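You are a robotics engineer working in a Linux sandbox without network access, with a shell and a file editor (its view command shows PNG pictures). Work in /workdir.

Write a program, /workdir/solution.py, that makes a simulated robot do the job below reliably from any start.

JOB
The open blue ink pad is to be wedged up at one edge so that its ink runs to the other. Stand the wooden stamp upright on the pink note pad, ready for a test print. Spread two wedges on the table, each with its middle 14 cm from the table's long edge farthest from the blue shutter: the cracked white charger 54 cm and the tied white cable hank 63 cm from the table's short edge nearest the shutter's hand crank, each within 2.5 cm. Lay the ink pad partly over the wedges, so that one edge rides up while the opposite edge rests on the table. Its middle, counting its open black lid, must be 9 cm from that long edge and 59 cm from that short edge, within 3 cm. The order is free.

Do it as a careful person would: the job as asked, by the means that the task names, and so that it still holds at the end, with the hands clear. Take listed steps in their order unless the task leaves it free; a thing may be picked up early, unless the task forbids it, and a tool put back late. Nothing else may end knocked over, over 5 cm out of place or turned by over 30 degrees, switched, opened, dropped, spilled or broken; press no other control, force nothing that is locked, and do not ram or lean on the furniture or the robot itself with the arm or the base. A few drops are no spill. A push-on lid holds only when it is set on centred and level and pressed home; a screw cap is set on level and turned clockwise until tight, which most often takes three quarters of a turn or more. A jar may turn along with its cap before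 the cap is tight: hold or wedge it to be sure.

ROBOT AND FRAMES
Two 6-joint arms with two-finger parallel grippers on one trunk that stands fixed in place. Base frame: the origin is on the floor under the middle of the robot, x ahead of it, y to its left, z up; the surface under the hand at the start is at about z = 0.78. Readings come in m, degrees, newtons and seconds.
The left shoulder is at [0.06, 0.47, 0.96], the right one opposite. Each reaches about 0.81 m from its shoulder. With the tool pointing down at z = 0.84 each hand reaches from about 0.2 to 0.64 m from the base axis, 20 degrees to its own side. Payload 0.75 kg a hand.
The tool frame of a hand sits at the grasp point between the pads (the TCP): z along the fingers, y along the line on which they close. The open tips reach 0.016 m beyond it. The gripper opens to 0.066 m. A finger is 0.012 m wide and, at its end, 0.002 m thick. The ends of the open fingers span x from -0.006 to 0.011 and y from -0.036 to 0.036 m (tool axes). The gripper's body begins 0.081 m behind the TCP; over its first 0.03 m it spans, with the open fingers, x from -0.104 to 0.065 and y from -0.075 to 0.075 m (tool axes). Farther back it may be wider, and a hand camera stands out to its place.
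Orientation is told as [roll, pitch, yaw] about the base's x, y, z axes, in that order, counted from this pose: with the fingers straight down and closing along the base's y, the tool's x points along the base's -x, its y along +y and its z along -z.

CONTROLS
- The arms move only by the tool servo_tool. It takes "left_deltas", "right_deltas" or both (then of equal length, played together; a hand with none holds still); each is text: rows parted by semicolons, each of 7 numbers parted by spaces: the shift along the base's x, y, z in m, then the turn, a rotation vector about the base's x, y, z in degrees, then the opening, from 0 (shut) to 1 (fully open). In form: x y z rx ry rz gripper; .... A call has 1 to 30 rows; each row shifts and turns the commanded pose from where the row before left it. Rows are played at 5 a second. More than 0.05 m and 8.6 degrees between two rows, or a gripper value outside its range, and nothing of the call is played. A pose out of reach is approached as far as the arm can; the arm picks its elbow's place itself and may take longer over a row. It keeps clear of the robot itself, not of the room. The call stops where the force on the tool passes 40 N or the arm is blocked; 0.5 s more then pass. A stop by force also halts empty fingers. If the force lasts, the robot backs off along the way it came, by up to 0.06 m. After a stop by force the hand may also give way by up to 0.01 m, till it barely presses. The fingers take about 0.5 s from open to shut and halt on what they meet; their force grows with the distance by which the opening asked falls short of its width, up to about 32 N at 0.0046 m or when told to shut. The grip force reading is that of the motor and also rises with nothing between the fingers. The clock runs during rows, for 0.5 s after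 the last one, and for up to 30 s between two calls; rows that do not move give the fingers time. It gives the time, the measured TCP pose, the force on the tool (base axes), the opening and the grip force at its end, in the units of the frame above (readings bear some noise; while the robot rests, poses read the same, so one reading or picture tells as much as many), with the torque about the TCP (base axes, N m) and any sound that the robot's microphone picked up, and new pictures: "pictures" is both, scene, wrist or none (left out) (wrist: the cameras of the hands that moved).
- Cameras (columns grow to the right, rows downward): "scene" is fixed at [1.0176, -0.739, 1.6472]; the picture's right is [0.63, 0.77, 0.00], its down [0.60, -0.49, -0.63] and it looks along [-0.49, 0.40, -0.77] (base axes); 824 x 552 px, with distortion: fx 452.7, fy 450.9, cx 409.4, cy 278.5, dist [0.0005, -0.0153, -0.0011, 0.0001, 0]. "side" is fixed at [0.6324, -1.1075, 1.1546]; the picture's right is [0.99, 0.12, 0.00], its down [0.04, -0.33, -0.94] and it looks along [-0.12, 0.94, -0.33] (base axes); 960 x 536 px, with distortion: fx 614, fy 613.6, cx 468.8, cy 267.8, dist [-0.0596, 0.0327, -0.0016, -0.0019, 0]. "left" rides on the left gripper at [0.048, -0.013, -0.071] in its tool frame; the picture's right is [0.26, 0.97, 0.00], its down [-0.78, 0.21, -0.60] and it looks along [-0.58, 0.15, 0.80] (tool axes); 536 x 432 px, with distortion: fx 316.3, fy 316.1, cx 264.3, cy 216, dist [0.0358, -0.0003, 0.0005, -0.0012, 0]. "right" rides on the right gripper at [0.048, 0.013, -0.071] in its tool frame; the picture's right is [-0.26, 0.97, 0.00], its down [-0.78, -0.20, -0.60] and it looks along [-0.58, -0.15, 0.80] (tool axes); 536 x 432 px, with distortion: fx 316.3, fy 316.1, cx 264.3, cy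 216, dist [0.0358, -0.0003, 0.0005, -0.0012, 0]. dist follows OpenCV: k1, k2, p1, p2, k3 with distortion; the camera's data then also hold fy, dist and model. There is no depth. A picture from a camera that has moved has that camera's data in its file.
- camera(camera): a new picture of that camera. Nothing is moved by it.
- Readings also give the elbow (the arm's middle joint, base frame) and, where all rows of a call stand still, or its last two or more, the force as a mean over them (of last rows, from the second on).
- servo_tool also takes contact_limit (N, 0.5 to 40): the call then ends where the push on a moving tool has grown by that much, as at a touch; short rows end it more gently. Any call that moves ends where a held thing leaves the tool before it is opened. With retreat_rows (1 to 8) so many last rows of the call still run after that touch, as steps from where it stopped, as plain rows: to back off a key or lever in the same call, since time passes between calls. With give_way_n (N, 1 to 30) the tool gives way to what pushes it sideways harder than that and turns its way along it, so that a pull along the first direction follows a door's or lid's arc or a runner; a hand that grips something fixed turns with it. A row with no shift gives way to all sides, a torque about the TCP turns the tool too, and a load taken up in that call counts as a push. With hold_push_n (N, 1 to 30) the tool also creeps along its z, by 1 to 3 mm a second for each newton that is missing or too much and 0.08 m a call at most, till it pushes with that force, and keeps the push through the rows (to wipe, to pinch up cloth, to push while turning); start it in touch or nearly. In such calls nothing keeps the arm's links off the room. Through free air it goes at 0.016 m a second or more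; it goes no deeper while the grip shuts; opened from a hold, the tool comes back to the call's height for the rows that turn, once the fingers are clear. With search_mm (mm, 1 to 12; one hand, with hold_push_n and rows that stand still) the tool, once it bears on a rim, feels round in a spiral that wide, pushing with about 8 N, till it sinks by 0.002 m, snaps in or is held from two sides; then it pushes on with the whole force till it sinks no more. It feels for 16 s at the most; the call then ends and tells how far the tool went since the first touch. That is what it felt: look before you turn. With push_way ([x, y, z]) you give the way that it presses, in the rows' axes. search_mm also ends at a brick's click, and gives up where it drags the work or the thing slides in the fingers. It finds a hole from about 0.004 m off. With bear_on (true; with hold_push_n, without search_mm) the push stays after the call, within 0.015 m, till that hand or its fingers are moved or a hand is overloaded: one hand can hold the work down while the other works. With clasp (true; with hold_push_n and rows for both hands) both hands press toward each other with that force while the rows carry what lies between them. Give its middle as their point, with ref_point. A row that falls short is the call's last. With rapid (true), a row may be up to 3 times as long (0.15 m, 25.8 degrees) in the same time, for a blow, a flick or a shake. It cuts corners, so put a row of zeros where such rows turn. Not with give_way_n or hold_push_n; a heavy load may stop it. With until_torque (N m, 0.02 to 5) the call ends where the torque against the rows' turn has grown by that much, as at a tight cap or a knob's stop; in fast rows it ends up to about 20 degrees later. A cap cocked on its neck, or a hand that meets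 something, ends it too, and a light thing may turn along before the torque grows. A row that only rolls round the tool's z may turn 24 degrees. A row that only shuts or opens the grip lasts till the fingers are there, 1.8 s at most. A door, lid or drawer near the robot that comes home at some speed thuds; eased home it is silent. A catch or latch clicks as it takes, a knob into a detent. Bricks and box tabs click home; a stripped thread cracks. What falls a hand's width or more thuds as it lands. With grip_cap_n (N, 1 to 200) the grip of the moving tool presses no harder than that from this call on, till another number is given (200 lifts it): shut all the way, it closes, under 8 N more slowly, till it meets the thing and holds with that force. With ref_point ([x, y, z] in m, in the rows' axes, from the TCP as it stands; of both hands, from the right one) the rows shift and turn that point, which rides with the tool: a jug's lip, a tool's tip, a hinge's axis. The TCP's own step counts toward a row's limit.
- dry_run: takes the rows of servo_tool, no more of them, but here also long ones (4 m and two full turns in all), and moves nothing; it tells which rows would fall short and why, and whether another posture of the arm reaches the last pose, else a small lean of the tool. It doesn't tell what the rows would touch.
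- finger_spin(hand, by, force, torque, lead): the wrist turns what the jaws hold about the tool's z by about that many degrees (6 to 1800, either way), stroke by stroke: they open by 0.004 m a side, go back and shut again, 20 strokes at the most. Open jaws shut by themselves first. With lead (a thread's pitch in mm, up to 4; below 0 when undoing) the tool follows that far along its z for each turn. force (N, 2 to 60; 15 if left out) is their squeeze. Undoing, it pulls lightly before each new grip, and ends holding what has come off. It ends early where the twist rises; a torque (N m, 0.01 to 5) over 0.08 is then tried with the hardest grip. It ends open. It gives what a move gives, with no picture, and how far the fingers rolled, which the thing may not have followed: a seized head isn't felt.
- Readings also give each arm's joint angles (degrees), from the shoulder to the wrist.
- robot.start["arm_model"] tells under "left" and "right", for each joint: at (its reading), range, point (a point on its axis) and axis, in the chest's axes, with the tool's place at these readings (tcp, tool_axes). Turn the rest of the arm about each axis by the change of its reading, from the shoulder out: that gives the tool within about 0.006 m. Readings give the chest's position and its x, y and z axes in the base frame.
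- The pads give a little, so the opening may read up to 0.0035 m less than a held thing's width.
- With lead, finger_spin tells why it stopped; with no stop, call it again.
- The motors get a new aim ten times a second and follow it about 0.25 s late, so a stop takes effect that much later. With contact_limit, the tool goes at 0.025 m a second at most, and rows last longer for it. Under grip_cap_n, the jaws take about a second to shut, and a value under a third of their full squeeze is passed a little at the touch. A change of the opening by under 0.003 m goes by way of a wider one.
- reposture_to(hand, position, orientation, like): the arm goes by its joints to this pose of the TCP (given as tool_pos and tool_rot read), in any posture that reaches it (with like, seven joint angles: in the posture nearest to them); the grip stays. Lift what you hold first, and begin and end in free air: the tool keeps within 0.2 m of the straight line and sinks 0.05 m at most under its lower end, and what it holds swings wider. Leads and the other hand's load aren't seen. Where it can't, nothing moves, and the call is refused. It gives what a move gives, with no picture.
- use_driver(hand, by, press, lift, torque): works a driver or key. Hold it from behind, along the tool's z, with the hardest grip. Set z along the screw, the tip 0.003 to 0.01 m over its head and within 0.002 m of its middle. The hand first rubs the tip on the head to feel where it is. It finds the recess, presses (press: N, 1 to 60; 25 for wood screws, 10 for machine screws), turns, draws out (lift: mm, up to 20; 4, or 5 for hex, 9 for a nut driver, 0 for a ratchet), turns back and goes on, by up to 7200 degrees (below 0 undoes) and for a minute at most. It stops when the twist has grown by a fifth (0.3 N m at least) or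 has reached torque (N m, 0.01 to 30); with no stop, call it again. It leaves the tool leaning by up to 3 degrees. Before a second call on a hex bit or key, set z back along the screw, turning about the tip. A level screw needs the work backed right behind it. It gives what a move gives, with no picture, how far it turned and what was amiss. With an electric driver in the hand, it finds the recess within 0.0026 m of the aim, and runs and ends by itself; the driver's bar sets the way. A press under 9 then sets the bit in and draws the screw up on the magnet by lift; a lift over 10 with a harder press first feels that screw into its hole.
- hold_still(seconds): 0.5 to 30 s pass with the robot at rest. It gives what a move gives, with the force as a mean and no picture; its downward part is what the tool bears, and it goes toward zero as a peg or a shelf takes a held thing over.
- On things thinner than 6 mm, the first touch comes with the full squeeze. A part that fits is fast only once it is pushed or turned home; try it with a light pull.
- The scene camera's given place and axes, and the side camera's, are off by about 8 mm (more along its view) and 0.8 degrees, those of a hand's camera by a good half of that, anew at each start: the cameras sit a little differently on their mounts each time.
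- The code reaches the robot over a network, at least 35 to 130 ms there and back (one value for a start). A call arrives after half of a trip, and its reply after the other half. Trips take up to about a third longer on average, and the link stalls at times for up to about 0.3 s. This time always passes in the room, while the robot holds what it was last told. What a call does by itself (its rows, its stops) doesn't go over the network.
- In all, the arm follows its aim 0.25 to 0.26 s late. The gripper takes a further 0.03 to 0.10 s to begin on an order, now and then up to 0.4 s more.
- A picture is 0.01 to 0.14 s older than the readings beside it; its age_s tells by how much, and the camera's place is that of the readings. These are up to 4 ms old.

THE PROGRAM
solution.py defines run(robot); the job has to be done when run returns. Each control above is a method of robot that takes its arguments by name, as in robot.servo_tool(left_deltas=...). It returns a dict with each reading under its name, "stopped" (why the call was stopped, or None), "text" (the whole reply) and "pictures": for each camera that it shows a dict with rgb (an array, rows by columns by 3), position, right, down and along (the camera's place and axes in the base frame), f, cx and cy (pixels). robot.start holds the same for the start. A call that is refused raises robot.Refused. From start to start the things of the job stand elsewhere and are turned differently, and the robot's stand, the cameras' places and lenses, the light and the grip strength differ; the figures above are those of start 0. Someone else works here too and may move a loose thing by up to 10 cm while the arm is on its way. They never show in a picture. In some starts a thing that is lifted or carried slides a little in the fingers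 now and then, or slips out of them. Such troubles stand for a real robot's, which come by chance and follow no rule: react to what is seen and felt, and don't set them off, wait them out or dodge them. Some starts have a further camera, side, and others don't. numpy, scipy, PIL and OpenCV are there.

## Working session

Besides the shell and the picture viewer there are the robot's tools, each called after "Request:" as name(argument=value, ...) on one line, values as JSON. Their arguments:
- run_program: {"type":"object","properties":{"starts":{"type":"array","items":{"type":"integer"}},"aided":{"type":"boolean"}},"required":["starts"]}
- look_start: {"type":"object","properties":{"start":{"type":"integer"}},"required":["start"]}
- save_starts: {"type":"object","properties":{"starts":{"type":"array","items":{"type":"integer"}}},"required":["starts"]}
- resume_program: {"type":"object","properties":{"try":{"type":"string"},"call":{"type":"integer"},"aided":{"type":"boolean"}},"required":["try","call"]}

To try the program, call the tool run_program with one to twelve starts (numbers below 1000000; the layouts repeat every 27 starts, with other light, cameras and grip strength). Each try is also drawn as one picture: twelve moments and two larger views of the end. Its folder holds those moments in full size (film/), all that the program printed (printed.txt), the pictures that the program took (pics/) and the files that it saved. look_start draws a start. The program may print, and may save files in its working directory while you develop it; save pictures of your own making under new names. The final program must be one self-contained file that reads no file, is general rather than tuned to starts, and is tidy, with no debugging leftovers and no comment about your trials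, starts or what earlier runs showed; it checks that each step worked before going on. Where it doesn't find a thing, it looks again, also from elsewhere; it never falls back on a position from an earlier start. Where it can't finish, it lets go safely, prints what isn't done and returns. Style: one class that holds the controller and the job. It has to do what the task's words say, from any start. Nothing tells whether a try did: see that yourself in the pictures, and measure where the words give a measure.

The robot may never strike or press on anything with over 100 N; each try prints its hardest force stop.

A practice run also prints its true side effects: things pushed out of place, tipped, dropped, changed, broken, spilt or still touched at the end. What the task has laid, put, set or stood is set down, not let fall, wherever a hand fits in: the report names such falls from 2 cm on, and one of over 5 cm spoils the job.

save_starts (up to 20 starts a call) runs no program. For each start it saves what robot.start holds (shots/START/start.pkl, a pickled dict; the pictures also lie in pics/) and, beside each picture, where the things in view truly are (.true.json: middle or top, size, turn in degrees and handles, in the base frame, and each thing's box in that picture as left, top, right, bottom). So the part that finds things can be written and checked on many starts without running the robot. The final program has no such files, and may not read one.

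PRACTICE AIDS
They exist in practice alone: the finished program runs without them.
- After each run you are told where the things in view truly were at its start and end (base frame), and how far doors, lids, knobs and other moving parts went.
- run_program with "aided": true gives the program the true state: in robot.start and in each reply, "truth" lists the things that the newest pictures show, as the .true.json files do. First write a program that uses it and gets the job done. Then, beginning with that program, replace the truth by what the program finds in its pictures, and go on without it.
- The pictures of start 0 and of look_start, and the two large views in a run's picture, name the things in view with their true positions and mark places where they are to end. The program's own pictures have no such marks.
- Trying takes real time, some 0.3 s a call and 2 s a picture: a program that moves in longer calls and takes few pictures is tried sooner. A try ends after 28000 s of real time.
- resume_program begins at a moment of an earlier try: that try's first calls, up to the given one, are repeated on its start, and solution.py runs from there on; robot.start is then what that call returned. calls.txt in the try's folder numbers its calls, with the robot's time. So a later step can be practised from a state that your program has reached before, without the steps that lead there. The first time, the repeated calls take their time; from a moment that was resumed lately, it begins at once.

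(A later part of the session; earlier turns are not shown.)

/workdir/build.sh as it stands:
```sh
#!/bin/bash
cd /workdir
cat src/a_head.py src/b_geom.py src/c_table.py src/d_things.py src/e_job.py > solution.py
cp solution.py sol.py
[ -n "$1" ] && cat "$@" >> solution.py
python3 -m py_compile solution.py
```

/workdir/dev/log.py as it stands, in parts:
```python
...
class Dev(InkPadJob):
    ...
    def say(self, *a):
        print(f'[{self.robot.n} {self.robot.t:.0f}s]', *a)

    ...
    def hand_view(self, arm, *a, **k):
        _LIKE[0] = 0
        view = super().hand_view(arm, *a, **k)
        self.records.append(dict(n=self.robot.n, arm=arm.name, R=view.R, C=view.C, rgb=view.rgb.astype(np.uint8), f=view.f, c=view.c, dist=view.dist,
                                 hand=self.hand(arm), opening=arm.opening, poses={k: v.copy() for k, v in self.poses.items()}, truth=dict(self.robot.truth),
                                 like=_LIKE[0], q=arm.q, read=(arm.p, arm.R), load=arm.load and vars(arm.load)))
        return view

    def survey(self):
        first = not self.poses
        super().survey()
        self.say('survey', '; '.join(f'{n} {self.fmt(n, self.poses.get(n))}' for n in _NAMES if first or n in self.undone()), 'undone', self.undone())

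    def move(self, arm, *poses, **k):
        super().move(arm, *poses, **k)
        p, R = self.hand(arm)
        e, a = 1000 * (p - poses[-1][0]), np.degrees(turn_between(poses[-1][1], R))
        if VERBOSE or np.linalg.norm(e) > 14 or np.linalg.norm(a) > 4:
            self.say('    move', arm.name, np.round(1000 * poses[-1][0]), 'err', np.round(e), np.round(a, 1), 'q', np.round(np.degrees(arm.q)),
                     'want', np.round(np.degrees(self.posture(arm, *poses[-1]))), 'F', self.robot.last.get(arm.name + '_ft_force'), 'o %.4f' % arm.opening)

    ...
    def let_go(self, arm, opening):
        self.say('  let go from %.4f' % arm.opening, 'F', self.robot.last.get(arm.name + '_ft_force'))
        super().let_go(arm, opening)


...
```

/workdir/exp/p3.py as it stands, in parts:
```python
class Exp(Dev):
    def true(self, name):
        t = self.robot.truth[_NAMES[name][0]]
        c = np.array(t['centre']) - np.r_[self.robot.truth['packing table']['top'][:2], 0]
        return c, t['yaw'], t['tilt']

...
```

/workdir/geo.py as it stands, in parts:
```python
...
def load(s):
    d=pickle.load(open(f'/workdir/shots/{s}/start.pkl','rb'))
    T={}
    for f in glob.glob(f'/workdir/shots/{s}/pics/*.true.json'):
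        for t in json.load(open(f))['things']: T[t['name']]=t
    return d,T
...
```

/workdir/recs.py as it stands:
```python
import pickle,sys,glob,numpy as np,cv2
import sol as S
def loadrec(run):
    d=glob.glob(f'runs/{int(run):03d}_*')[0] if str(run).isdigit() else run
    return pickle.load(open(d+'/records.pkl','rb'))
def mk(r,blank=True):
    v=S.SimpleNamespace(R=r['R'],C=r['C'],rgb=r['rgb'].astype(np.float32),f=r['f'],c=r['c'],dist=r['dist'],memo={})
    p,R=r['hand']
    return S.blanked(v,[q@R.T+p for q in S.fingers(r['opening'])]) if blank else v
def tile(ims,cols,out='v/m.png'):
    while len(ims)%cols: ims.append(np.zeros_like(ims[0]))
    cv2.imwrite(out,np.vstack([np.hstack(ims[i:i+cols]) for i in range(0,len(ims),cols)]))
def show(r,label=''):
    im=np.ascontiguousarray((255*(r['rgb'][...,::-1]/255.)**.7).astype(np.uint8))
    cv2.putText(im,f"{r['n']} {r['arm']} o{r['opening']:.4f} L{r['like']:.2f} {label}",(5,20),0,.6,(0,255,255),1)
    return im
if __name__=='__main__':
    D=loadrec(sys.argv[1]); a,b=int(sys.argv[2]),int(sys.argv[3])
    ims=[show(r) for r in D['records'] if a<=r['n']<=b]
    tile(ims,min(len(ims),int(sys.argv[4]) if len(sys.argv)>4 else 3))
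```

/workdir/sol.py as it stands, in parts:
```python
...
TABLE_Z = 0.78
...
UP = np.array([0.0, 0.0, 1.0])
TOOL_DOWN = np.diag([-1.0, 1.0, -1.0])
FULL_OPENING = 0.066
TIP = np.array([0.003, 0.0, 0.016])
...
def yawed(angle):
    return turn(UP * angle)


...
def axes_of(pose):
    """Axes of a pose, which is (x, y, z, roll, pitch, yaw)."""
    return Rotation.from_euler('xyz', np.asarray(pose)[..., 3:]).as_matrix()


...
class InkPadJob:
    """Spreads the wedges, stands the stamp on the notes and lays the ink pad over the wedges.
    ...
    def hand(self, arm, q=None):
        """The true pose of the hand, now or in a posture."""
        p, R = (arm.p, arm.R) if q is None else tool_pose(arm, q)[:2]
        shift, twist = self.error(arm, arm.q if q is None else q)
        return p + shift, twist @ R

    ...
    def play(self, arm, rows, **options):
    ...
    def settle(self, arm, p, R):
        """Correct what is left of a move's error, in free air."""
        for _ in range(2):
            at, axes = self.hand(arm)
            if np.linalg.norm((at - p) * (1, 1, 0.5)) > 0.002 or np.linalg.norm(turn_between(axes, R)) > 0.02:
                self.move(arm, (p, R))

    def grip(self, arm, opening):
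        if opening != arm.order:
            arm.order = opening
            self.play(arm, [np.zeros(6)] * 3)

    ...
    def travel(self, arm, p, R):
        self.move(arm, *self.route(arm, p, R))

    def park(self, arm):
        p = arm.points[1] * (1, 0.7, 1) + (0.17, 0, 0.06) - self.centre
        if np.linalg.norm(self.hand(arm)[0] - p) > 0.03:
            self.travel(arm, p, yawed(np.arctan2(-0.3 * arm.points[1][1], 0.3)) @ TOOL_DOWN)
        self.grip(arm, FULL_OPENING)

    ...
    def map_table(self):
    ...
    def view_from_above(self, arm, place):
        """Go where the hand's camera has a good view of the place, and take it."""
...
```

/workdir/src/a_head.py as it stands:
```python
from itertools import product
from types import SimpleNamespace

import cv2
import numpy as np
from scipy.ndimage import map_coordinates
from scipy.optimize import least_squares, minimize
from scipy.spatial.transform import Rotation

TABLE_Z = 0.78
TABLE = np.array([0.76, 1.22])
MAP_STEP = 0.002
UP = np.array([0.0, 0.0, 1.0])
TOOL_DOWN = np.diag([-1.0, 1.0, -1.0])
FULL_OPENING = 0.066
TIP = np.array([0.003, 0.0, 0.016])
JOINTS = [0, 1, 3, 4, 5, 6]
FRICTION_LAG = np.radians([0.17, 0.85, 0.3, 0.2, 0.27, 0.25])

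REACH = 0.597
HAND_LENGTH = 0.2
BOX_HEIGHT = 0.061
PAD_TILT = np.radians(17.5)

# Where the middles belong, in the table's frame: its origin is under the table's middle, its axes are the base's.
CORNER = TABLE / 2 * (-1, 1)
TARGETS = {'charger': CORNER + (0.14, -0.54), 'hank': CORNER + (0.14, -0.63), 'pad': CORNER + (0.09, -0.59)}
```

```bash
cd /workdir && ls runs/010_start7 runs/010_start7/film | head -40; cat runs/010_start7/printed.txt | cut -c1-200 | tail -90
```

```text
runs/010_start7:
calls.txt
film
film.png
pics
printed.txt
records.pkl
solution.py

runs/010_start7/film:
00_0s.png
01_34s.png
02_72s.png
03_95s.png
04_132s.png
05_191s.png
06_265s.png
07_352s.png
08_476s.png
09_528s.png
10_596s.png
11_645s.png
right_elbow: [0.1998, -0.2232, 1.0743]
right joints allow a turn about the tool's z of: [170.0, -170.0]
chest position: [0.0003, -0.0, 0.96]
chest axes: [[1.0, 0.0, 0.0], [0.0, 1.0, 0.0], [0.0, 0.0, 1.0]]
[60 184s]   spot hand charger 0.85 -230 70 13 r0 p0 y92 | err -2 -3 -0 y-0 tilt0 loc 0.94
[61 190s]     move right [-410. -379. 1020.] err [-1.  1. 14.] [ 0.9 -0.8  0. ] q [ 40. -28. 122.   2.  85.  16.] want [ 40. -27. 124.   2.  83.  16.] F [8.5, 8.3, 3.0] o 0.0659
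[62 190s] survey pad -182 245 69 r0 p0 y1 | err -2 -0 -0 y1 tilt0; stamp -158 -410 39 r0 p0 y86 | err -3 -2 -0 y180 tilt0; hank -112 -32 8 r0 p0 y-180 | err -1 -2 -0 y-180 tilt0 undone ['hank', 'stamp
[65 206s]     move left [-144.   -1.  915.] err [-15.  17.  -4.] [ 0.6  0.4 -0.1] q [46. 55. 30. -5. 95. -1.] want [46. 54. 31. -4. 94. -1.] F [-11.0, 12.6, -1.3] o 0.0661
[66 206s]   spot hand hank 0.75 -111 -33 8 r0 p0 y1 | err -0 -3 -0 y1 tilt0 loc 0.94
[66 206s] pick hank left skew 0 lean 33 roll 0 [ 54.  62.  43. -35.  59.  66.]
[68 213s]   spot hand hank 0.24 -164 -65 8 r-0 p0 y-7 | err 0 0 -0 y-0 tilt0 loc 0.86
Looking again, because the hank has moved.
[68 213s]   let go from 0.0661 F [1.7, -5.2, 3.6]
[70 222s]     move left [-410.  279. 1020.] err [ 3. -3. 19.] [-2.  -0.1  0.5] q [ 44. -27. 121.  -3.  85.  17.] want [ 45. -27. 124.  -4.  83.  18.] F [7.4, -8.5, 3.4] o 0.0661
[71 222s] survey pad -182 245 69 r0 p0 y1 | err -2 -0 -0 y1 tilt0; stamp -158 -410 39 r0 p0 y86 | err -3 -2 -0 y180 tilt0; hank -165 -67 8 r0 p0 y-7 | err -1 -2 -0 y-0 tilt0 undone ['hank', 'stamp', '
[75 238s]   spot hand hank 0.81 -165 -66 8 r0 p0 y174 | err -1 -1 -0 y-179 tilt0 loc 0.94
[75 238s] pick hank right skew 0 lean 10 roll 7 [48. 56. 49.  1. 65. 56.]
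[77 244s]   spot hand hank 0.72 -163 -67 8 r0 p0 y174 | err 1 -2 -0 y-179 tilt0 loc 0.88
[82 254s]   held 0.0176
[82 254s] put hank -246 -20 8 r0 p0 y-180 
[87 262s]   let go from 0.0176 F [4.3, 6.6, 8.9]
[92 272s]   spot hand hank 0.82 -244 -18 8 r0 p0 y1 | err -1 0 -0 y0 tilt0 loc 0.93
[94 278s] survey pad -182 245 69 r0 p0 y1 | err -2 -0 -0 y1 tilt0; stamp -158 -410 39 r0 p0 y86 | err -3 -2 -0 y180 tilt0 undone ['stamp', 'pad']
[96 288s]   spot hand notes 1.00 -189 -178 5 r0 p0 y-73 | err -0 -2 -0 y-179 tilt0 loc 0.95
[98 294s]   spot hand stamp 0.92 -155 -410 39 r0 p0 y-88 | err 0 -2 -0 y6 tilt0 loc 0.91
[98 294s] pick stamp right skew 0 lean 0 roll 0 [ 14.  26.  98.   2.  56. -17.]
[100 300s]   spot hand stamp 0.93 -155 -410 39 r0 p0 y-98 | err -0 -2 -0 y-4 tilt0 loc 0.90
[105 309s]   held 0.0262
[105 309s] put stamp -189 -178 49 r0 p0 y-73 
[109 317s]   let go from 0.0262 F [10.8, 8.5, 12.1]
[114 326s]   spot hand stamp 0.93 -188 -178 49 r0 p0 y-70 | err 1 -1 -0 y-0 tilt0 loc 0.95
[116 332s] survey pad -182 245 69 r0 p0 y1 | err -2 -0 -0 y1 tilt0 undone ['pad']
[118 341s]   spot hand charger 0.68 -230 70 13 r0 p0 y92 | err -2 -3 -0 y0 tilt0 loc 0.91
[118 341s]   spot hand hank 0.76 -243 -20 8 r0 p0 y2 | err -0 -2 -0 y1 tilt0 loc 0.91
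[120 347s]   spot hand pad 0.86 -181 245 69 r0 p0 y0 | err -1 -0 -0 y0 tilt0 loc 0.95
[120 347s] pick pad left skew 0 lean 0 roll 0 [26. 22. 97. -5. 61. 24.]
[122 353s]   spot hand pad 0.73 -182 245 69 r0 p0 y-0 | err -2 -0 0 y-0 tilt0 loc 0.93
[127 364s]   held 0.0022
[127 364s] put pad -282 20 25 r0 p-18 y0 
[132 376s]   let go from 0.0022 F [1.7, -2.8, 4.2]
[137 386s]   spot hand pad -1.00 None loc 0.94
  [138] heard: thud
[139 392s] survey pad -326 59 25 r0 p-18 y-47 | err 2 4 6 y3 tilt11 undone ['pad']
[141 401s]   spot hand charger 0.42 -214 72 13 r0 p0 y82 | err 14 -1 -0 y-10 tilt0 loc 0.91
[141 401s]   spot hand hank 0.70 -243 -20 8 r0 p0 y-178 | err -0 -2 -0 y-179 tilt0 loc 0.91
[143 405s]   spot hand pad 0.90 -327 53 15 r7 p-5 y-50 | err 1 -2 -4 y0 tilt11 loc 0.91
[143 405s] pick pad left skew 0 lean 9 roll 7 [ 63.  28. 100. -16.  49.  19.]
[145 411s]   spot hand pad 0.80 -326 54 17 r8 p-5 y-49 | err 2 -1 -2 y1 tilt11 loc 0.92
[151 422s]   held 0.0022
[151 422s] put pad -296 20 21 r0 p-14 y0 
[156 436s]   let go from 0.0022 F [1.3, -2.2, 4.2]
[161 446s]   spot hand pad 0.71 -294 11 13 r-3 p-15 y2 | err 1 -3 -8 y-0 tilt15 loc 0.90
[163 452s] survey charger -214 72 13 r0 p0 y82 | err 10 -1 -0 y-8 tilt0; hank -72 -422 8 r0 p0 y171 | err 171 -404 -0 y170 tilt0 undone ['charger', 'hank']
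[167 464s]   spot hand pad 0.83 -293 12 15 r-2 p-14 y1 | err 2 -2 -6 y-1 tilt15 loc 0.90
[167 464s] pick pad left skew 0 lean 14 roll -2 [ 62.  34.  90. -19.  49.  70.]
[169 471s]   spot hand pad 0.80 -295 15 20 r-0 p-12 y2 | err 0 1 -1 y-0 tilt15 loc 0.89
[174 481s]   held 0.0022
[174 481s] put pad -310 200 8 r0 p0 y0 
  [175] STOP stopped in row 6 (left hand): the held thing left the tool; the commanded pose is now the measured one
Looking again, because the left arm stopped: stopped in row 6 (left hand): the held thing left the tool; the commanded pose is now the measured one.
[175 483s]   let go from 0.0000 F [-6.7, 11.7, 0.1]
[180 493s] survey pad -297 66 20 r-0 p-12 y-0 | err 1 -0 -1 y-1 tilt14; charger -214 72 13 r0 p0 y82 | err 7 -0 -0 y-10 tilt0 undone ['charger', 'pad']
[184 505s]   spot hand pad -1.00 None loc 0.92
Looking again, because the pad is not where it was.
[186 511s] survey pad -297 66 20 r-0 p-12 y-0 | err 1 -0 -1 y-1 tilt14; charger -214 72 13 r0 p0 y82 | err 7 -0 -0 y-10 tilt0 undone ['charger', 'pad']
[190 522s]   spot hand pad -1.00 None loc 0.92
Looking again, because the pad is not where it was.
[192 528s] survey pad -297 66 20 r-0 p-12 y-0 | err 1 -0 -1 y-1 tilt14; charger -214 72 13 r0 p0 y82 | err 7 -0 -0 y-10 tilt0; hank -72 -426 8 r0 p0 y178 | err 171 -408 -0 y177 tilt0 undone ['charger'
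[196 549s]   spot hand pad 0.81 -297 64 14 r-3 p-13 y0 | err 1 -2 -7 y-1 tilt14 loc 0.92
[196 549s] pick pad left skew 0 lean 13 roll -3 [ 59.  27. 103. -19.  42.  67.]
[198 556s]   spot hand pad -1.00 None loc 0.87
Looking again, because the pad has moved.
[198 556s]   let go from 0.0658 F [1.1, -2.5, 6.3]
[201 565s] survey pad -297 64 14 r-3 p-13 y0 | err 1 -2 -7 y-1 tilt14; charger -214 72 13 r0 p0 y82 | err 7 -0 -0 y-10 tilt0; hank -72 -426 8 r0 p0 y178 | err 171 -408 -0 y177 tilt0 undone ['charger',
[205 577s]   spot hand pad 0.82 -297 64 14 r-3 p-13 y0 | err 1 -2 -7 y-1 tilt14 loc 0.91
[205 577s] pick pad left skew 0 lean 13 roll -3 [ 59.  27. 103. -18.  42.  66.]
[207 584s]   spot hand pad 0.72 -305 67 13 r-1 p12 y1 | err -7 1 -8 y0 tilt14 loc 0.87
Looking again, because the fingers missed the pad.
[211 592s]   let go from 0.0001 F [-2.4, 3.4, 5.6]
[216 603s] survey pad -305 67 13 r-1 p12 y1 | err -8 5 5 y0 tilt0; charger -214 72 13 r0 p0 y82 | err 2 2 -0 y-9 tilt0 undone ['charger', 'pad']
[220 614s]   spot hand pad 0.76 -300 63 8 r0 p0 y1 | err -3 1 -0 y-0 tilt0 loc 0.92
[220 614s] pick pad left skew 0 lean 0 roll 0 [55. 32. 93. -4. 54. 53.]
[222 622s]   spot hand pad 0.65 -295 60 8 r0 p0 y1 | err 2 -2 -0 y0 tilt0 loc 0.88
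[227 632s]   held 0.0020
[227 632s] put pad -310 200 8 r0 p0 y0 
  [228] STOP stopped in row 7 (left hand): the held thing left the tool; the commanded pose is now the measured one
Looking again, because the left arm stopped: stopped in row 7 (left hand): the held thing left the tool; the commanded pose is now the measured one.
[228 635s]   let go from 0.0000 F [-8.5, 10.2, 0.5]
Not done: charger, pad.
cpu 191 s, robot 644 s, calls 232
```

```bash
cd /workdir && python3 -c "
import recs
D=recs.loadrec(10)
for r in D['records']: print(r['n'],r['arm'],round(r['opening'],4),round(r['like'],2),r['load'] and r['load']['name'])
"; cat shots/7/pics/000_scene.true.json | python3 -c "
import json,sys
for t in json.load(sys.stdin): print(t)
" | cut -c1-400
```

```text
6 right 0.0658 0.91 None
8 right 0.0658 0.96 None
10 right 0.0658 0.76 None
15 right 0.0658 0.91 None
17 right 0.0658 0.96 None
19 right 0.0658 0.75 None
24 right 0.0658 0.92 None
26 right 0.0658 0.97 None
28 right 0.0658 0.75 None
33 right 0.0658 0.92 None
35 right 0.0658 0.96 None
37 right 0.0658 0.75 None
42 right 0.0658 0.92 None
44 right 0.0658 0.96 None
46 right 0.0658 0.74 None
53 right 0.0455 -0.11 charger
60 right 0.0659 0.94 None
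64 left 0.0661 0.92 None
66 left 0.0661 0.94 None
68 left 0.0661 0.86 None
73 right 0.0659 0.91 None
75 right 0.0659 0.94 None
77 right 0.0659 0.88 None
84 right 0.0176 0.78 hank
92 right 0.066 0.93 None
96 right 0.066 0.95 None
98 right 0.066 0.91 None
100 right 0.066 0.9 None
107 right 0.0262 0.81 stamp
114 right 0.0658 0.95 None
118 left 0.0661 0.91 None
120 left 0.0661 0.95 None
122 left 0.0661 0.93 None
129 left 0.0022 -0.16 pad
137 left 0.0658 0.94 None
141 left 0.0658 0.91 None
143 left 0.0658 0.91 None
145 left 0.0658 0.92 None
153 left 0.0022 -0.07 pad
161 left 0.0661 0.9 None
165 left 0.0661 0.91 None
167 left 0.0661 0.9 None
169 left 0.0661 0.89 None
182 left 0.0658 0.92 None
184 left 0.0658 0.92 None
188 left 0.0658 0.91 None
190 left 0.0658 0.92 None
194 left 0.0658 0.91 None
196 left 0.0658 0.92 None
198 left 0.0658 0.87 None
203 left 0.0658 0.92 None
205 left 0.0658 0.91 None
207 left 0.0658 0.87 None
218 left 0.066 0.92 None
220 left 0.066 0.92 None
222 left 0.066 0.88 None
time_s
things
```

```bash
cd /workdir && python3 recs.py 10 118 169 4 && python3 -c "
import json
d=json.load(open('shots/7/pics/000_scene.true.json'))
for t in d['things']: print(t)
" | cut -c1-420
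```

```text
{'name': 'rubber stamp', 'centre': [0.475, -0.358, 0.819], 'size': [0.062, 0.032, 0.078], 'yaw': -94.0, 'tilt': 0, 'foot_top_z': [0.78, 0.858], 'handles': [[0.475, -0.358, 0.841]], 'box': [339, 155, 358, 188]}
{'name': 'sticky notes', 'centre': [0.441, -0.126, 0.785], 'size': [0.076, 0.076, 0.01], 'yaw': 106.0, 'tilt': 0, 'foot_top_z': [0.78, 0.79], 'box': [377, 219, 422, 257]}
{'name': 'cracked wall charger', 'centre': [0.513, -0.241, 0.793], 'size': [0.046, 0.07, 0.026], 'yaw': 85.0, 'tilt': 0, 'foot_top_z': [0.78, 0.806], 'box': [337, 200, 369, 222]}
{'name': 'packing table', 'top': [0.63, 0.05, 0.78], 'size': [1.16, 0.7], 'yaw': -90.0}
{'name': 'tied cable hank', 'centre': [0.519, 0.02, 0.788], 'size': [0.026, 0.088, 0.016], 'yaw': -90.0, 'tilt': 0, 'foot_top_z': [0.78, 0.796], 'box': [377, 285, 413, 304]}
{'name': 'ink pad', 'centre': [0.45, 0.295, 0.849], 'size': [0.11, 0.144, 0.016], 'yaw': 0.0, 'tilt': 0, 'foot_top_z': [0.841, 0.857], 'box': [446, 330, 534, 416]}
{'name': 'seal label', 'centre': [0.657, -0.232, 0.899], 'size': [0.012, 0.009, 0.0], 'yaw': 94.0, 'tilt': 90, 'foot_top_z': [0.894, 0.903]}
{'name': 'seal end of the sealed speaker box marked f', 'centre': [0.661, -0.232, 0.903], 'moves': 'turns', 'axis': [-0.08, 1.0, 0.0], 'pivot': [0.657, -0.232, 0.903], 'now': 90.0, 'shut_open': [0.0, 90.0]}
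{'name': 'flap of the sealed speaker box marked f', 'centre': [0.658, -0.231, 0.874], 'handles': [[0.657, -0.231, 0.9]], 'moves': 'turns', 'axis': [0.08, -1.0, 0.0], 'pivot': [0.657, -0.231, 0.842], 'now': -0.0, 'shut_open': [0.0, 70.0]}
{'name': 'seal end of the loosely sealed speaker box', 'centre': [0.657, -0.321, 0.907], 'moves': 'turns', 'axis': [-0.09, 1.0, 0.0], 'pivot': [0.656, -0.321, 0.903], 'now': 22.0, 'shut_open': [0.0, 90.0]}
{'name': 'seal label', 'centre': [0.655, -0.321, 0.899], 'size': [0.012, 0.009, 0.0], 'yaw': 95.0, 'tilt': 90, 'foot_top_z': [0.894, 0.903]}
{'name': 'seal label', 'centre': [0.657, -0.229, 0.837], 'size': [0.012, 0.009, 0.0], 'yaw': 97.0, 'tilt': 90, 'foot_top_z': [0.832, 0.841]}
{'name': 'flap of the loosely sealed speaker box', 'centre': [0.657, -0.322, 0.874], 'handles': [[0.656, -0.322, 0.9]], 'moves': 'turns', 'axis': [0.09, -1.0, 0.0], 'pivot': [0.656, -0.322, 0.842], 'now': -0.0, 'shut_open': [0.0, 70.0]}
{'name': 'flap of the unsealed speaker box', 'centre': [0.45, 0.23, 0.812], 'handles': [[0.45, 0.228, 0.838]], 'moves': 'turns', 'axis': [1.0, 0.0, 0.0], 'pivot': [0.45, 0.229, 0.78], 'now': 0.0, 'shut_open': [0.0, 70.0]}
{'name': 'flap of the sealed speaker box marked d', 'centre': [0.659, -0.23, 0.812], 'handles': [[0.658, -0.23, 0.838]], 'moves': 'turns', 'axis': [0.13, -0.99, 0.0], 'pivot': [0.658, -0.23, 0.78], 'now': 0.0, 'shut_open': [0.0, 70.0]}
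{'name': 'seal label', 'centre': [0.657, -0.319, 0.837], 'size': [0.012, 0.009, 0.0], 'yaw': 96.0, 'tilt': 90, 'foot_top_z': [0.832, 0.841]}
```

View /workdir/v/m.png

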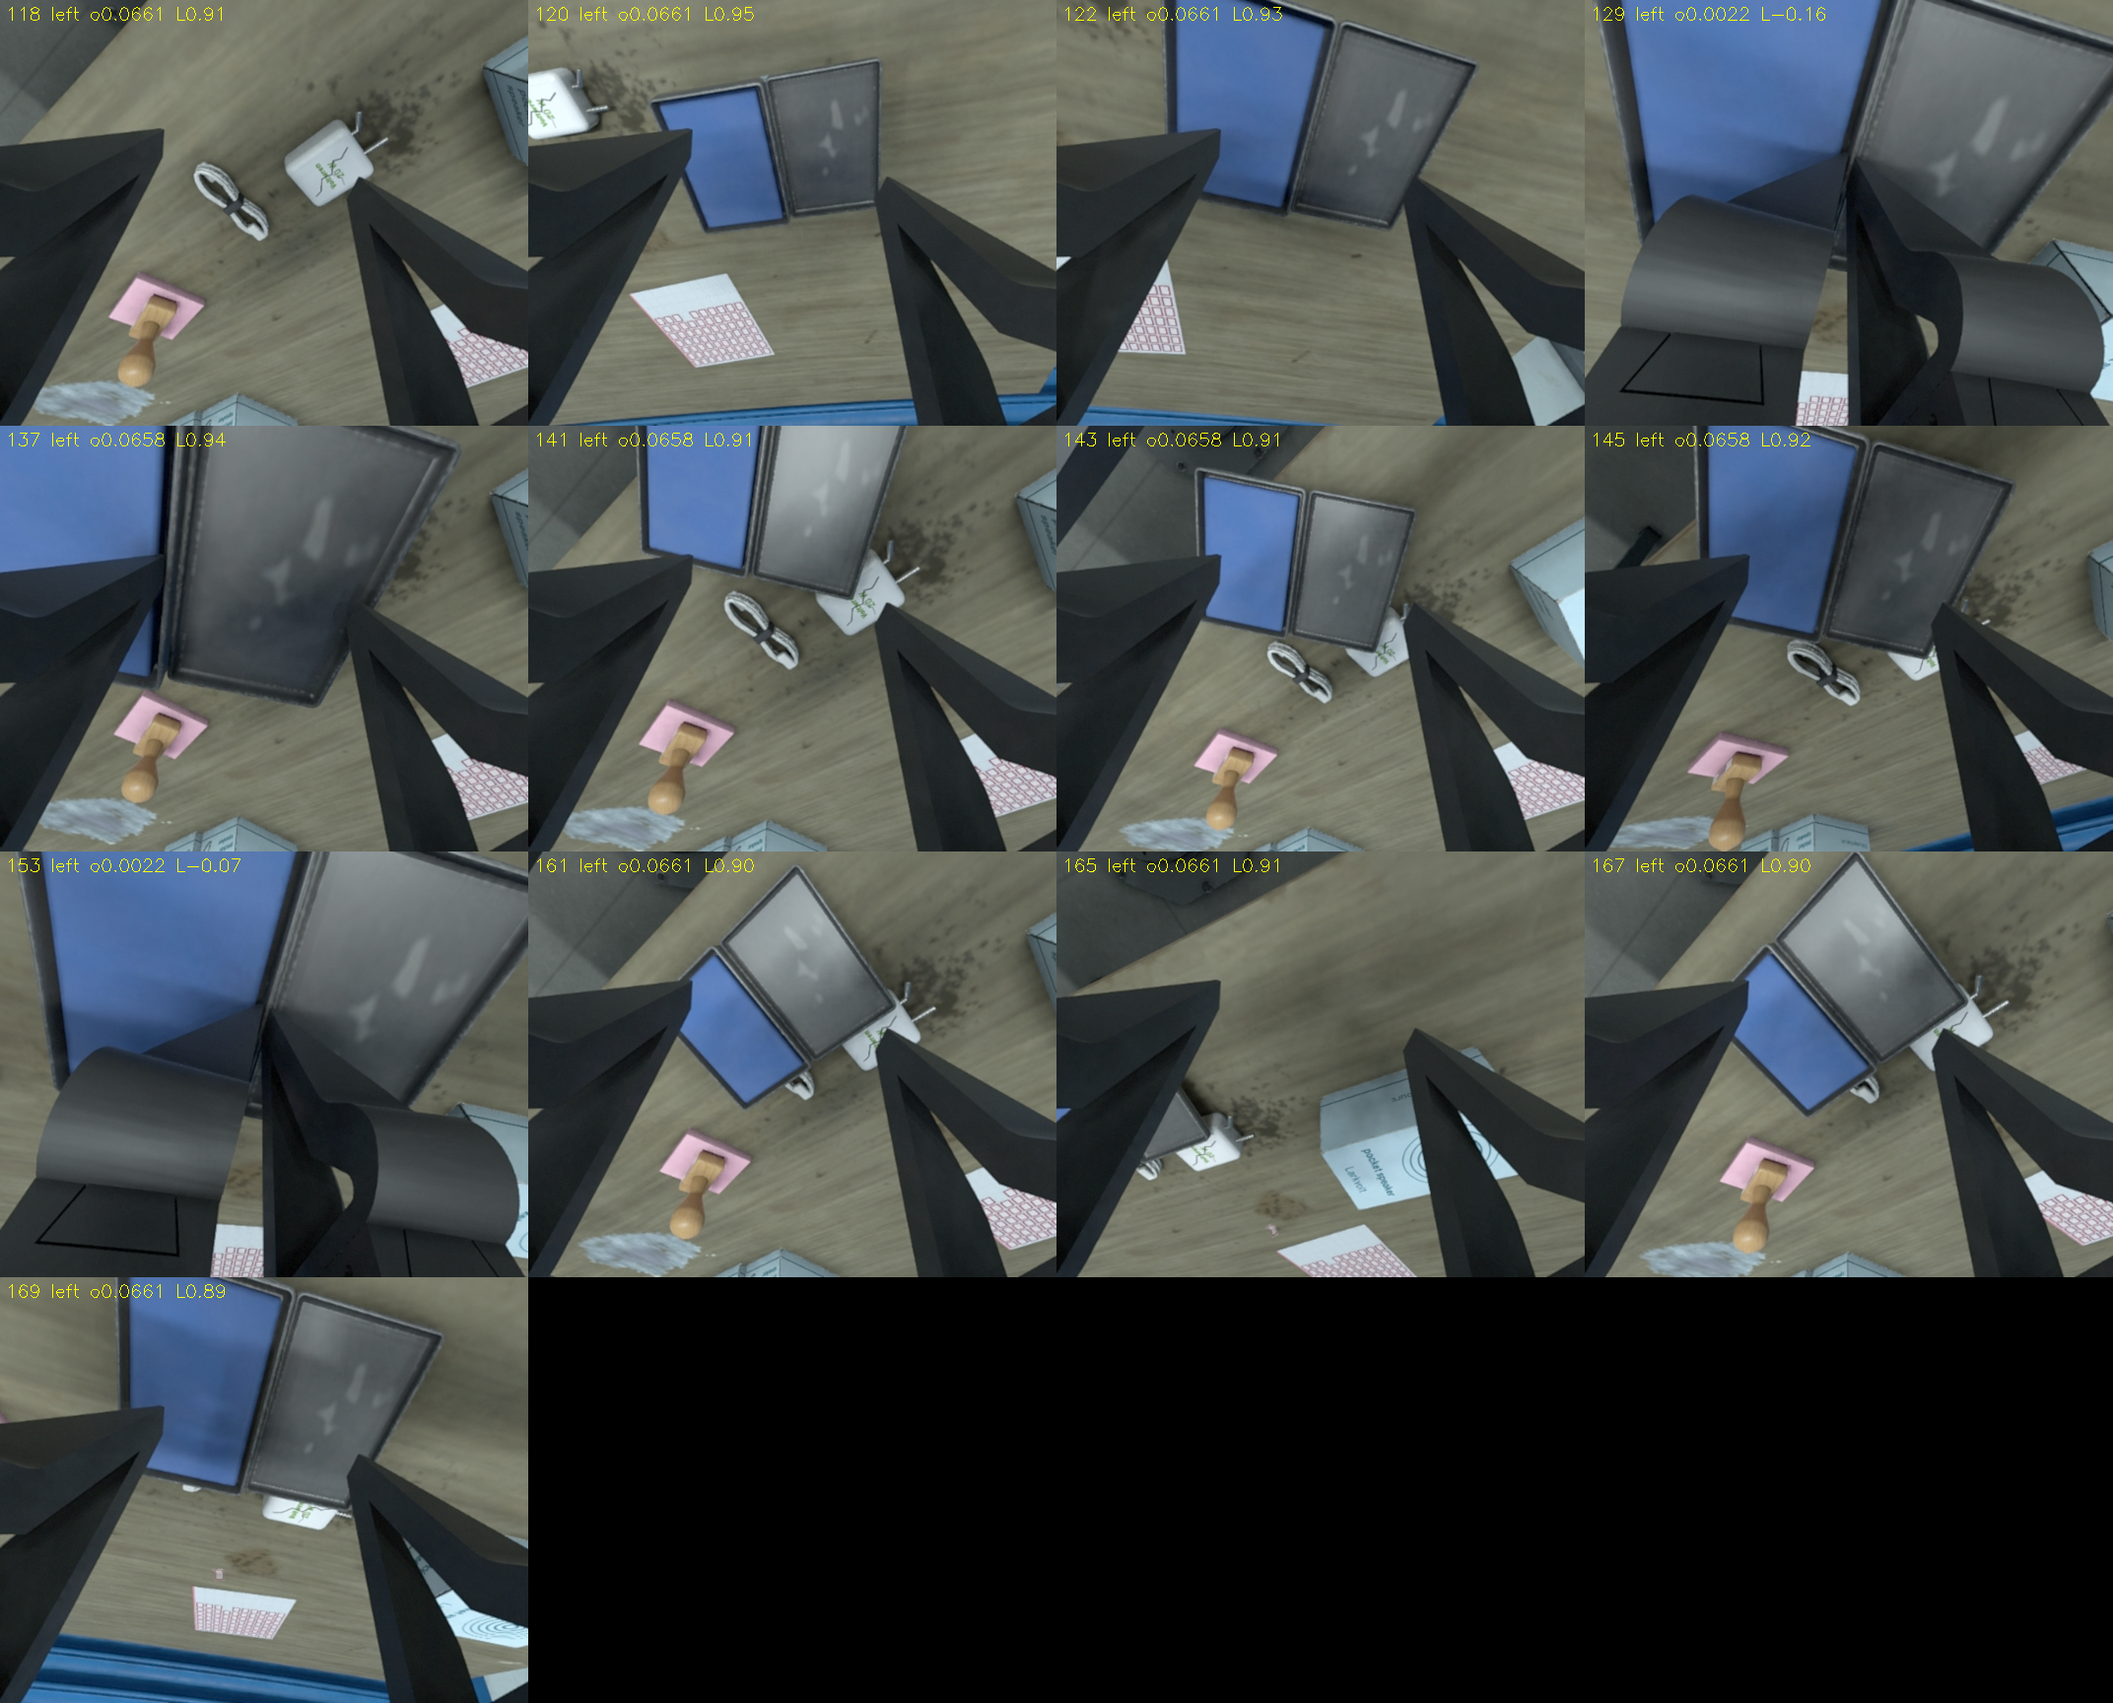

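```bash
cd /workdir && for r in 013_start1 013_start7; do echo $r; grep -E "^(charger|stamp|TOPP)" runs/$r/printed.txt | cut -c1-160; done; for r in 011_start7 012_start1 012_start7; do echo $r; grep -E "TRIAL|lifted|carried|LOST|HANGS|STOP|shut" runs/$r/printed.txt | cut -c1-140; done
```

```text
013_start1
charger 0 [1 1 0 0 0 0] [0 0 0 0 0 0]
charger 1 [-1  0  0  0  0  0] [0 0 0 0 0 0]
charger 2 [-1  1  0  0 -1  0] [-1  0  0  0 -1  0]
charger 3 [ 0 -1 -1  0 -1  0] [ 1 -1 -3  0 -2  0]
charger 4 [ 0  0 -1  0  0  0] [0 0 0 0 0 0]
charger 5 [ 0  0 -1  0  0  0] [ 0  0 -1  0  0  0]
stamp 0 [ 1  0 -1  0  0  0] [ 0 -1 -1  0  0  0]
stamp 1 [ 1  0 -1  0  0  0] [ 1  0 -1  0  1  0]
stamp 2 [0 0 0 1 0 0] [ 0  0 -1  0  0  0]
stamp 3 [ 0 -1  0  1  0  0] [-1  0 -1  0  1  0]
stamp 4 [ 0  1 -1  0  0  0] [ 0  0 -2  0  1  0]
stamp 5 [ 0  1 -1  0  0  0] [1 0 0 2 1 0]
013_start7
charger 0 [ 0  0  1 -1 -1  0] [0 0 0 0 0 0]
charger 1 [0 1 0 0 0 0] [ 0  1  1 -1  0  0]
charger 2 [ 0  0  0 -1 -1  0] [ 0  0  0 -1  0  0]
charger 3 [0 0 0 0 0 0] [1 0 0 0 0 0]
charger 4 [1 0 0 0 0 0] [ 0  0 -1  0  0  0]
charger 5 [0 0 0 0 0 0] [ 0  0 -1  0  0  0]
stamp 0 [ 1 -2  2  0  4 -1] [ 2 -3  1  1  4 -1]
stamp 1 [ 1  0  0  0 -1  0] [0 0 0 0 0 0]
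stamp 2 [ 0 -1  0  0  0  0] [ 0 -1  0 -1  0  0]
stamp 3 [ 0  0  0  0 -1  0] [ 0 -1  0  0 -1  0]
stamp 4 [1 0 0 0 0 0] [1 0 1 0 0 0]
stamp 5 [ 0  0  0  0 -1  0] [0 1 0 0 0 0]
011_start7
[4 6s] TRIAL 0.002 0.0
[13 32s]    shut       tip [-181.4  242.9   74.6] pad [-190.  245.   68.] tilt 0 yaw 0.0 tip-over-bottom 14.6 o 0.0024 F [-0.7, 0.2, 6.3] ro
[15 34s]    lifted     tip [-185.1  242.9   79.3] pad [-194.  244.   73.] tilt 1 yaw 0.0 tip-over-bottom 14.3 o 0.0024 F [0.4, 0.2, -10.2] r
  [17] STOP stopped in row 8 (left hand): the held thing left the tool; the commanded pose is now the measured one
[18 40s]    LOST       tip [-181.6  240.1   87.6] pad [-190.  246.   69.] tilt 0 yaw 0.0 tip-over-bottom 26.6 o 0.0000 F [-4.3, 2.4, -1.6] r
[20 44s] TRIAL 0.004 0.003
[30 63s]    shut       tip [-180.9  243.8   74.4] pad [-189.  245.   68.] tilt 0 yaw 1.0 tip-over-bottom 14.4 o 0.0021 F [0.1, 0.9, 12.3] ro
[32 65s]    lifted     tip [-184.4  244.2   78. ] pad [-192.  246.   72.] tilt 1 yaw 1.0 tip-over-bottom 14.0 o 0.0021 F [-0.3, 0.5, -9.7] r
[35 71s]    carried    tip [-179.5  244.5   86.9] pad [-187.  247.   81.] tilt 0 yaw 1.0 tip-over-bottom 13.9 o 0.0021 F [-13.3, 6.7, -1.2] 
[53 116s] TRIAL 0.004 0.0
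[65 138s]    shut       tip [-181.   243.4   73.5] pad [-189.  245.   69.] tilt 0 yaw 1.0 tip-over-bottom 12.5 o 0.0022 F [-4.6, 2.5, 8.0] r
[67 140s]    lifted     tip [-182.4  242.6   82. ] pad [-190.  244.   77.] tilt 1 yaw 0.0 tip-over-bottom 13.0 o 0.0022 F [-0.4, 0.6, -8.9] 
  [68] STOP stopped in row 5 (left hand): the held thing left the tool; the commanded pose is now the measured one
[69 143s]    LOST       tip [-180.   234.3   88.1] pad [-189.  222.   69.] tilt 0 yaw 1.0 tip-over-bottom 27.1 o 0.0000 F [-6.9, 5.1, 1.1] r
[71 147s] TRIAL 0.008 0.003
[82 167s]    shut       tip [-180.   243.4   66.5] pad [-189.  222.   69.] tilt 0 yaw 1.0 tip-over-bottom 5.5 o 0.0002 F [1.4, -2.4, 5.2] ro
[84 169s]    lifted     tip [-180.3  243.5   76.6] pad [-189.  222.   69.] tilt 0 yaw 1.0 tip-over-bottom 15.6 o 0.0002 F [1.1, -0.8, -8.2] 
[87 175s]    carried    tip [-180.8  241.9   79. ] pad [-188.  239.   69.] tilt 0 yaw 1.0 tip-over-bottom 18.0 o 0.0002 F [-12.4, 6.5, -0.5]
[93 182s] TRIAL 0.012 0.003
[103 202s]    shut       tip [-179.9  243.3   64.7] pad [-185.  206.   68.] tilt 0 yaw 9.0 tip-over-bottom 4.7 o 0.0000 F [-0.6, 0.4, 7.8] r
[105 205s]    lifted     tip [-182.9  242.7   71.1] pad [-186.  207.   69.] tilt 0 yaw 9.0 tip-over-bottom 10.1 o 0.0000 F [-0.1, -0.5, -8.4
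[108 211s]    carried    tip [-177.3  244.8   77. ] pad [-186.  207.   69.] tilt 0 yaw 9.0 tip-over-bottom 16.0 o 0.0000 F [-13.0, 7.6, -0.3
012_start1
[4 8s] TRIAL 0.25 0
[14 34s]    shut     pad [-182.  236.   61.] tilt 0 yaw 14 tip [ 1.  -0.6 14.1] o 0.0020 Fz 10.7 rot [-0. -0. 14.]
[16 38s]    lifted   pad [-182.  237.   70.] tilt 1 yaw 1 tip [ 0.5 -0.2 14.5] o 0.0020 Fz -6.2 rot [0. 1. 0.]
  [17] STOP stopped in row 4 (left hand): the held thing left the tool; the commanded pose is now the measured one
[18 40s]    LOST     pad [-182.  227.   61.] tilt 0 yaw 0 tip [ 0.8 -5.6 25.8] o 0.0001 Fz -2.6 rot [ 0. -0. -0.]
[20 43s] TRIAL 0.0 1
[31 60s]    shut     pad [-183.  226.   61.] tilt 0 yaw 0 tip [ 0.3 -0.1 14.7] o 0.0020 Fz 0.4 rot [-0. -0. -0.]
[33 63s]    lifted   pad [-183.  238.   62.] tilt 1 yaw 0 tip [-0.6 -0.5 14.7] o 0.0020 Fz -9.0 rot [ 0.  1. -0.]
  [35] STOP stopped in row 6 (left hand): the held thing left the tool; the commanded pose is now the measured one
[36 68s]    LOST     pad [-181.  239.   61.] tilt 0 yaw 0 tip [-1.2 -5.3 24.5] o 0.0001 Fz 1.1 rot [-0.  0. -0.]
[38 71s] TRIAL -0.4 0
[50 88s]    shut     pad [-178.  234.   61.] tilt 0 yaw -25 tip [-0.2 -0.2 14.3] o 0.0022 Fz 12.6 rot [ -1.  -1. -24.]
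[52 93s]    lifted   pad [-183.  241.   64.] tilt 1 yaw 1 tip [-0.8 -0.3 13.9] o 0.0019 Fz -7.8 rot [1. 1. 1.]
[55 98s]    carried  pad [-179.  238.   72.] tilt 0 yaw 0 tip [-1.2  0.1 14.3] o 0.0019 Fz -2.1 rot [ 0. -0.  0.]
[60 104s]    HANGS
[72 120s] TRIAL 0.25 1
[84 140s]    shut     pad [-182.  233.   61.] tilt 0 yaw 16 tip [ 2.1  0.9 13.9] o 0.0021 Fz 1.8 rot [-0. -0. 16.]
[86 144s]    lifted   pad [-184.  237.   70.] tilt 1 yaw 0 tip [ 2.5 -0.2 13.7] o 0.0021 Fz -2.9 rot [0. 1. 0.]
  [88] STOP stopped in row 5 (left hand): the held thing left the tool; the commanded pose is now the measured one
[89 148s]    LOST     pad [-183.  220.   61.] tilt 0 yaw 0 tip [ 1.9  1.6 26.4] o 0.0000 Fz -1.5 rot [ 0. -0. -0.]
[91 151s] TRIAL 0 0
[101 168s]    shut     pad [-182.  218.   61.] tilt 0 yaw 0 tip [ 1.3  0.1 14.1] o 0.0018 Fz 14.2 rot [ 0. -1.  0.]
[103 170s]    lifted   pad [-185.  237.   64.] tilt 1 yaw 0 tip [ 1.2 -0.2 13.8] o 0.0018 Fz -5.6 rot [0. 1. 0.]
[106 175s]    carried  pad [-183.  233.   72.] tilt 0 yaw 0 tip [ 1.7  0.  13.5] o 0.0018 Fz -2.4 rot [-0.  0.  0.]
[111 181s]    HANGS
012_start7
[4 6s] TRIAL 0.25 0
[13 33s]    shut     pad [-181.  243.   60.] tilt 0 yaw 14 tip [ 2.6 -0.7 14.5] o 0.0024 Fz 11.0 rot [ 0. -1. 14.]
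[15 37s]    lifted   pad [-188.  244.   67.] tilt 1 yaw 1 tip [ 2.5 -2.  14. ] o 0.0024 Fz -6.5 rot [-0.  1.  0.]
[18 43s]    carried  pad [-185.  243.   72.] tilt 0 yaw 0 tip [ 2.5 -2.3 14.1] o 0.0024 Fz -1.4 rot [-0.  0.  0.]
[23 49s]    HANGS
[35 67s] TRIAL 0.0 1
[46 87s]    shut     pad [-185.  242.   61.] tilt 0 yaw 1 tip [-0.9 -1.9 14.2] o 0.0023 Fz -0.1 rot [0. 0. 1.]
[48 89s]    lifted   pad [-182.  245.   68.] tilt 1 yaw 0 tip [-1.4 -1.3 14.4] o 0.0023 Fz -8.0 rot [ 1.  1. -0.]
[51 94s]    carried  pad [-181.  245.   73.] tilt 1 yaw 0 tip [-1.1 -1.4 14.7] o 0.0023 Fz -0.1 rot [-0. -0.  0.]
[57 103s] TRIAL -0.4 0
[67 120s]    shut     pad [-176.  239.   61.] tilt 0 yaw -22 tip [-2.5 -1.7 13.8] o 0.0021 Fz 6.0 rot [ -0.  -0. -22.]
[69 125s]    lifted   pad [-182.  248.   67.] tilt 1 yaw 0 tip [-1.9 -2.  14.3] o 0.0021 Fz -5.5 rot [1. 1. 0.]
[72 130s]    carried  pad [-180.  243.   73.] tilt 0 yaw 0 tip [-1.6 -1.8 14.7] o 0.0021 Fz -1.1 rot [ 0.  0. -0.]
[77 138s]    HANGS
[89 155s] TRIAL 0.25 1
[100 175s]    shut     pad [-182.  242.   61.] tilt 0 yaw 15 tip [ 2.5 -0.5 14. ] o 0.0021 Fz 0.3 rot [ 0.  0. 15.]
[102 178s]    lifted   pad [-187.  245.   65.] tilt 1 yaw 0 tip [ 1.9 -1.6 13.9] o 0.0021 Fz -9.1 rot [0. 2. 0.]
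[105 184s]    carried  pad [-184.  243.   73.] tilt 1 yaw 0 tip [ 1.8 -1.7 14.1] o 0.0021 Fz -0.9 rot [-0. -0.  0.]
[111 193s] TRIAL 0 0
[121 211s]    shut     pad [-182.  243.   60.] tilt 0 yaw 0 tip [ 0.  -1.5 14.4] o 0.0020 Fz 7.7 rot [ 0. -0. -0.]
[123 213s]    lifted   pad [-184.  244.   66.] tilt 1 yaw 0 tip [ 0.3 -1.8 14.2] o 0.0020 Fz -9.0 rot [ 0.  1. -0.]
[126 219s]    carried  pad [-181.  245.   74.] tilt 0 yaw 0 tip [-0.3 -1.9 14.1] o 0.0020 Fz 0.0 rot [-0. -0.  0.]
[131 225s]    HANGS
```

```bash
cd /workdir && cat > exp/p4.py <<'EOF'


class Exp(Dev):
    def true_pad(self):
        t = self.robot.truth['ink pad']
        c = np.array(t['centre']) - np.r_[self.robot.truth['packing table']['top'][:2], 0]
        return np.r_[c - 0.008 * UP, 0, 0, np.radians(t['yaw'])], t['tilt']

    def rel(self, arm, tag, picture=True):
        if picture:
            self.hand_view(arm, measure=False)
        p, R = self.hand(arm)
        c, tilt = self.true_pad()
        tip = p + R @ TIP
        self.say(f'{tag:8s}', np.round(1000 * (c[:3] - TABLE_Z * UP)).astype(int), 't', tilt, 'y%.0f' % np.degrees(c[5]),
                 'tip', np.round(1000 * (tip - c[:3]), 1), 'o %.4f' % arm.opening, 'Fz', self.robot.last['left_ft_force'][2], 'G', self.robot.last['left_finger_force'])

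    def run(self):
        for arm in self.arms:
            self.park(arm)
        self.map_table()
        self.survey()
        arm = self.arms[0]
        home = self.poses['pad'].copy()
        self.view_from_above(arm, home)
        for trial in range(8):
            pose, tilt = self.true_pad()
            if tilt > 2:
                break
            G = np.array([0.054, 0.018, 0.004])
            tip = pose[:3] + axes_of(pose) @ G
            R = axes_of(pose) @ yawed(-np.pi / 2) @ TOOL_DOWN
            p = tip - R @ TIP
            self.grip(arm, FULL_OPENING)
            self.travel(arm, p - 0.065 * R[:, 2] + 0.015 * R[:, 0], R)
            self.hand_view(arm)
            self.grip(arm, 0.036)
            near = p - 0.02 * R[:, 2]
            self.move(arm, (near, R), step=0.012)
            self.settle(arm, near, R)
            self.move(arm, (p + 0.003 * R[:, 2], R), step=0.004)
            self.rel(arm, 'down', trial == 0)
            arm.lag = np.zeros(6)
            self.play(arm, [np.r_[0, 0, 0.005, 0, 0, 0], np.zeros(6)])
            self.grip(arm, 0.0)
            self.rel(arm, 'shut')
            p0, R0 = self.hand(arm)
            R0 = yawed(-np.pi / 2) @ TOOL_DOWN
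            p0 = np.r_[home[:2] + G[:2], (p0 + R0 @ TIP)[2]] - R0 @ TIP
            try:
                self.move(arm, (p0 + 0.018 * UP, R0), step=0.006)
                self.rel(arm, 'lifted')
                for k in range(2):
                    self.move(arm, (p0 + (0, -0.025, 0.018), R0), (p0 + (0, 0.025, 0.018), R0), (p0 + (0, 0, 0.018), R0))
                self.rel(arm, 'carried')
                self.move(arm, (p0 - 0.001 * UP, R0), step=0.004)
            except RuntimeError:
                self.rel(arm, 'LOST')
            InkPadJob.let_go(self, arm, 0.02)
            self.hand_view(arm, measure=False)


Dev = Exp
EOF
./build.sh dev/log.py exp/p4.py
```

```text
(no output)
```

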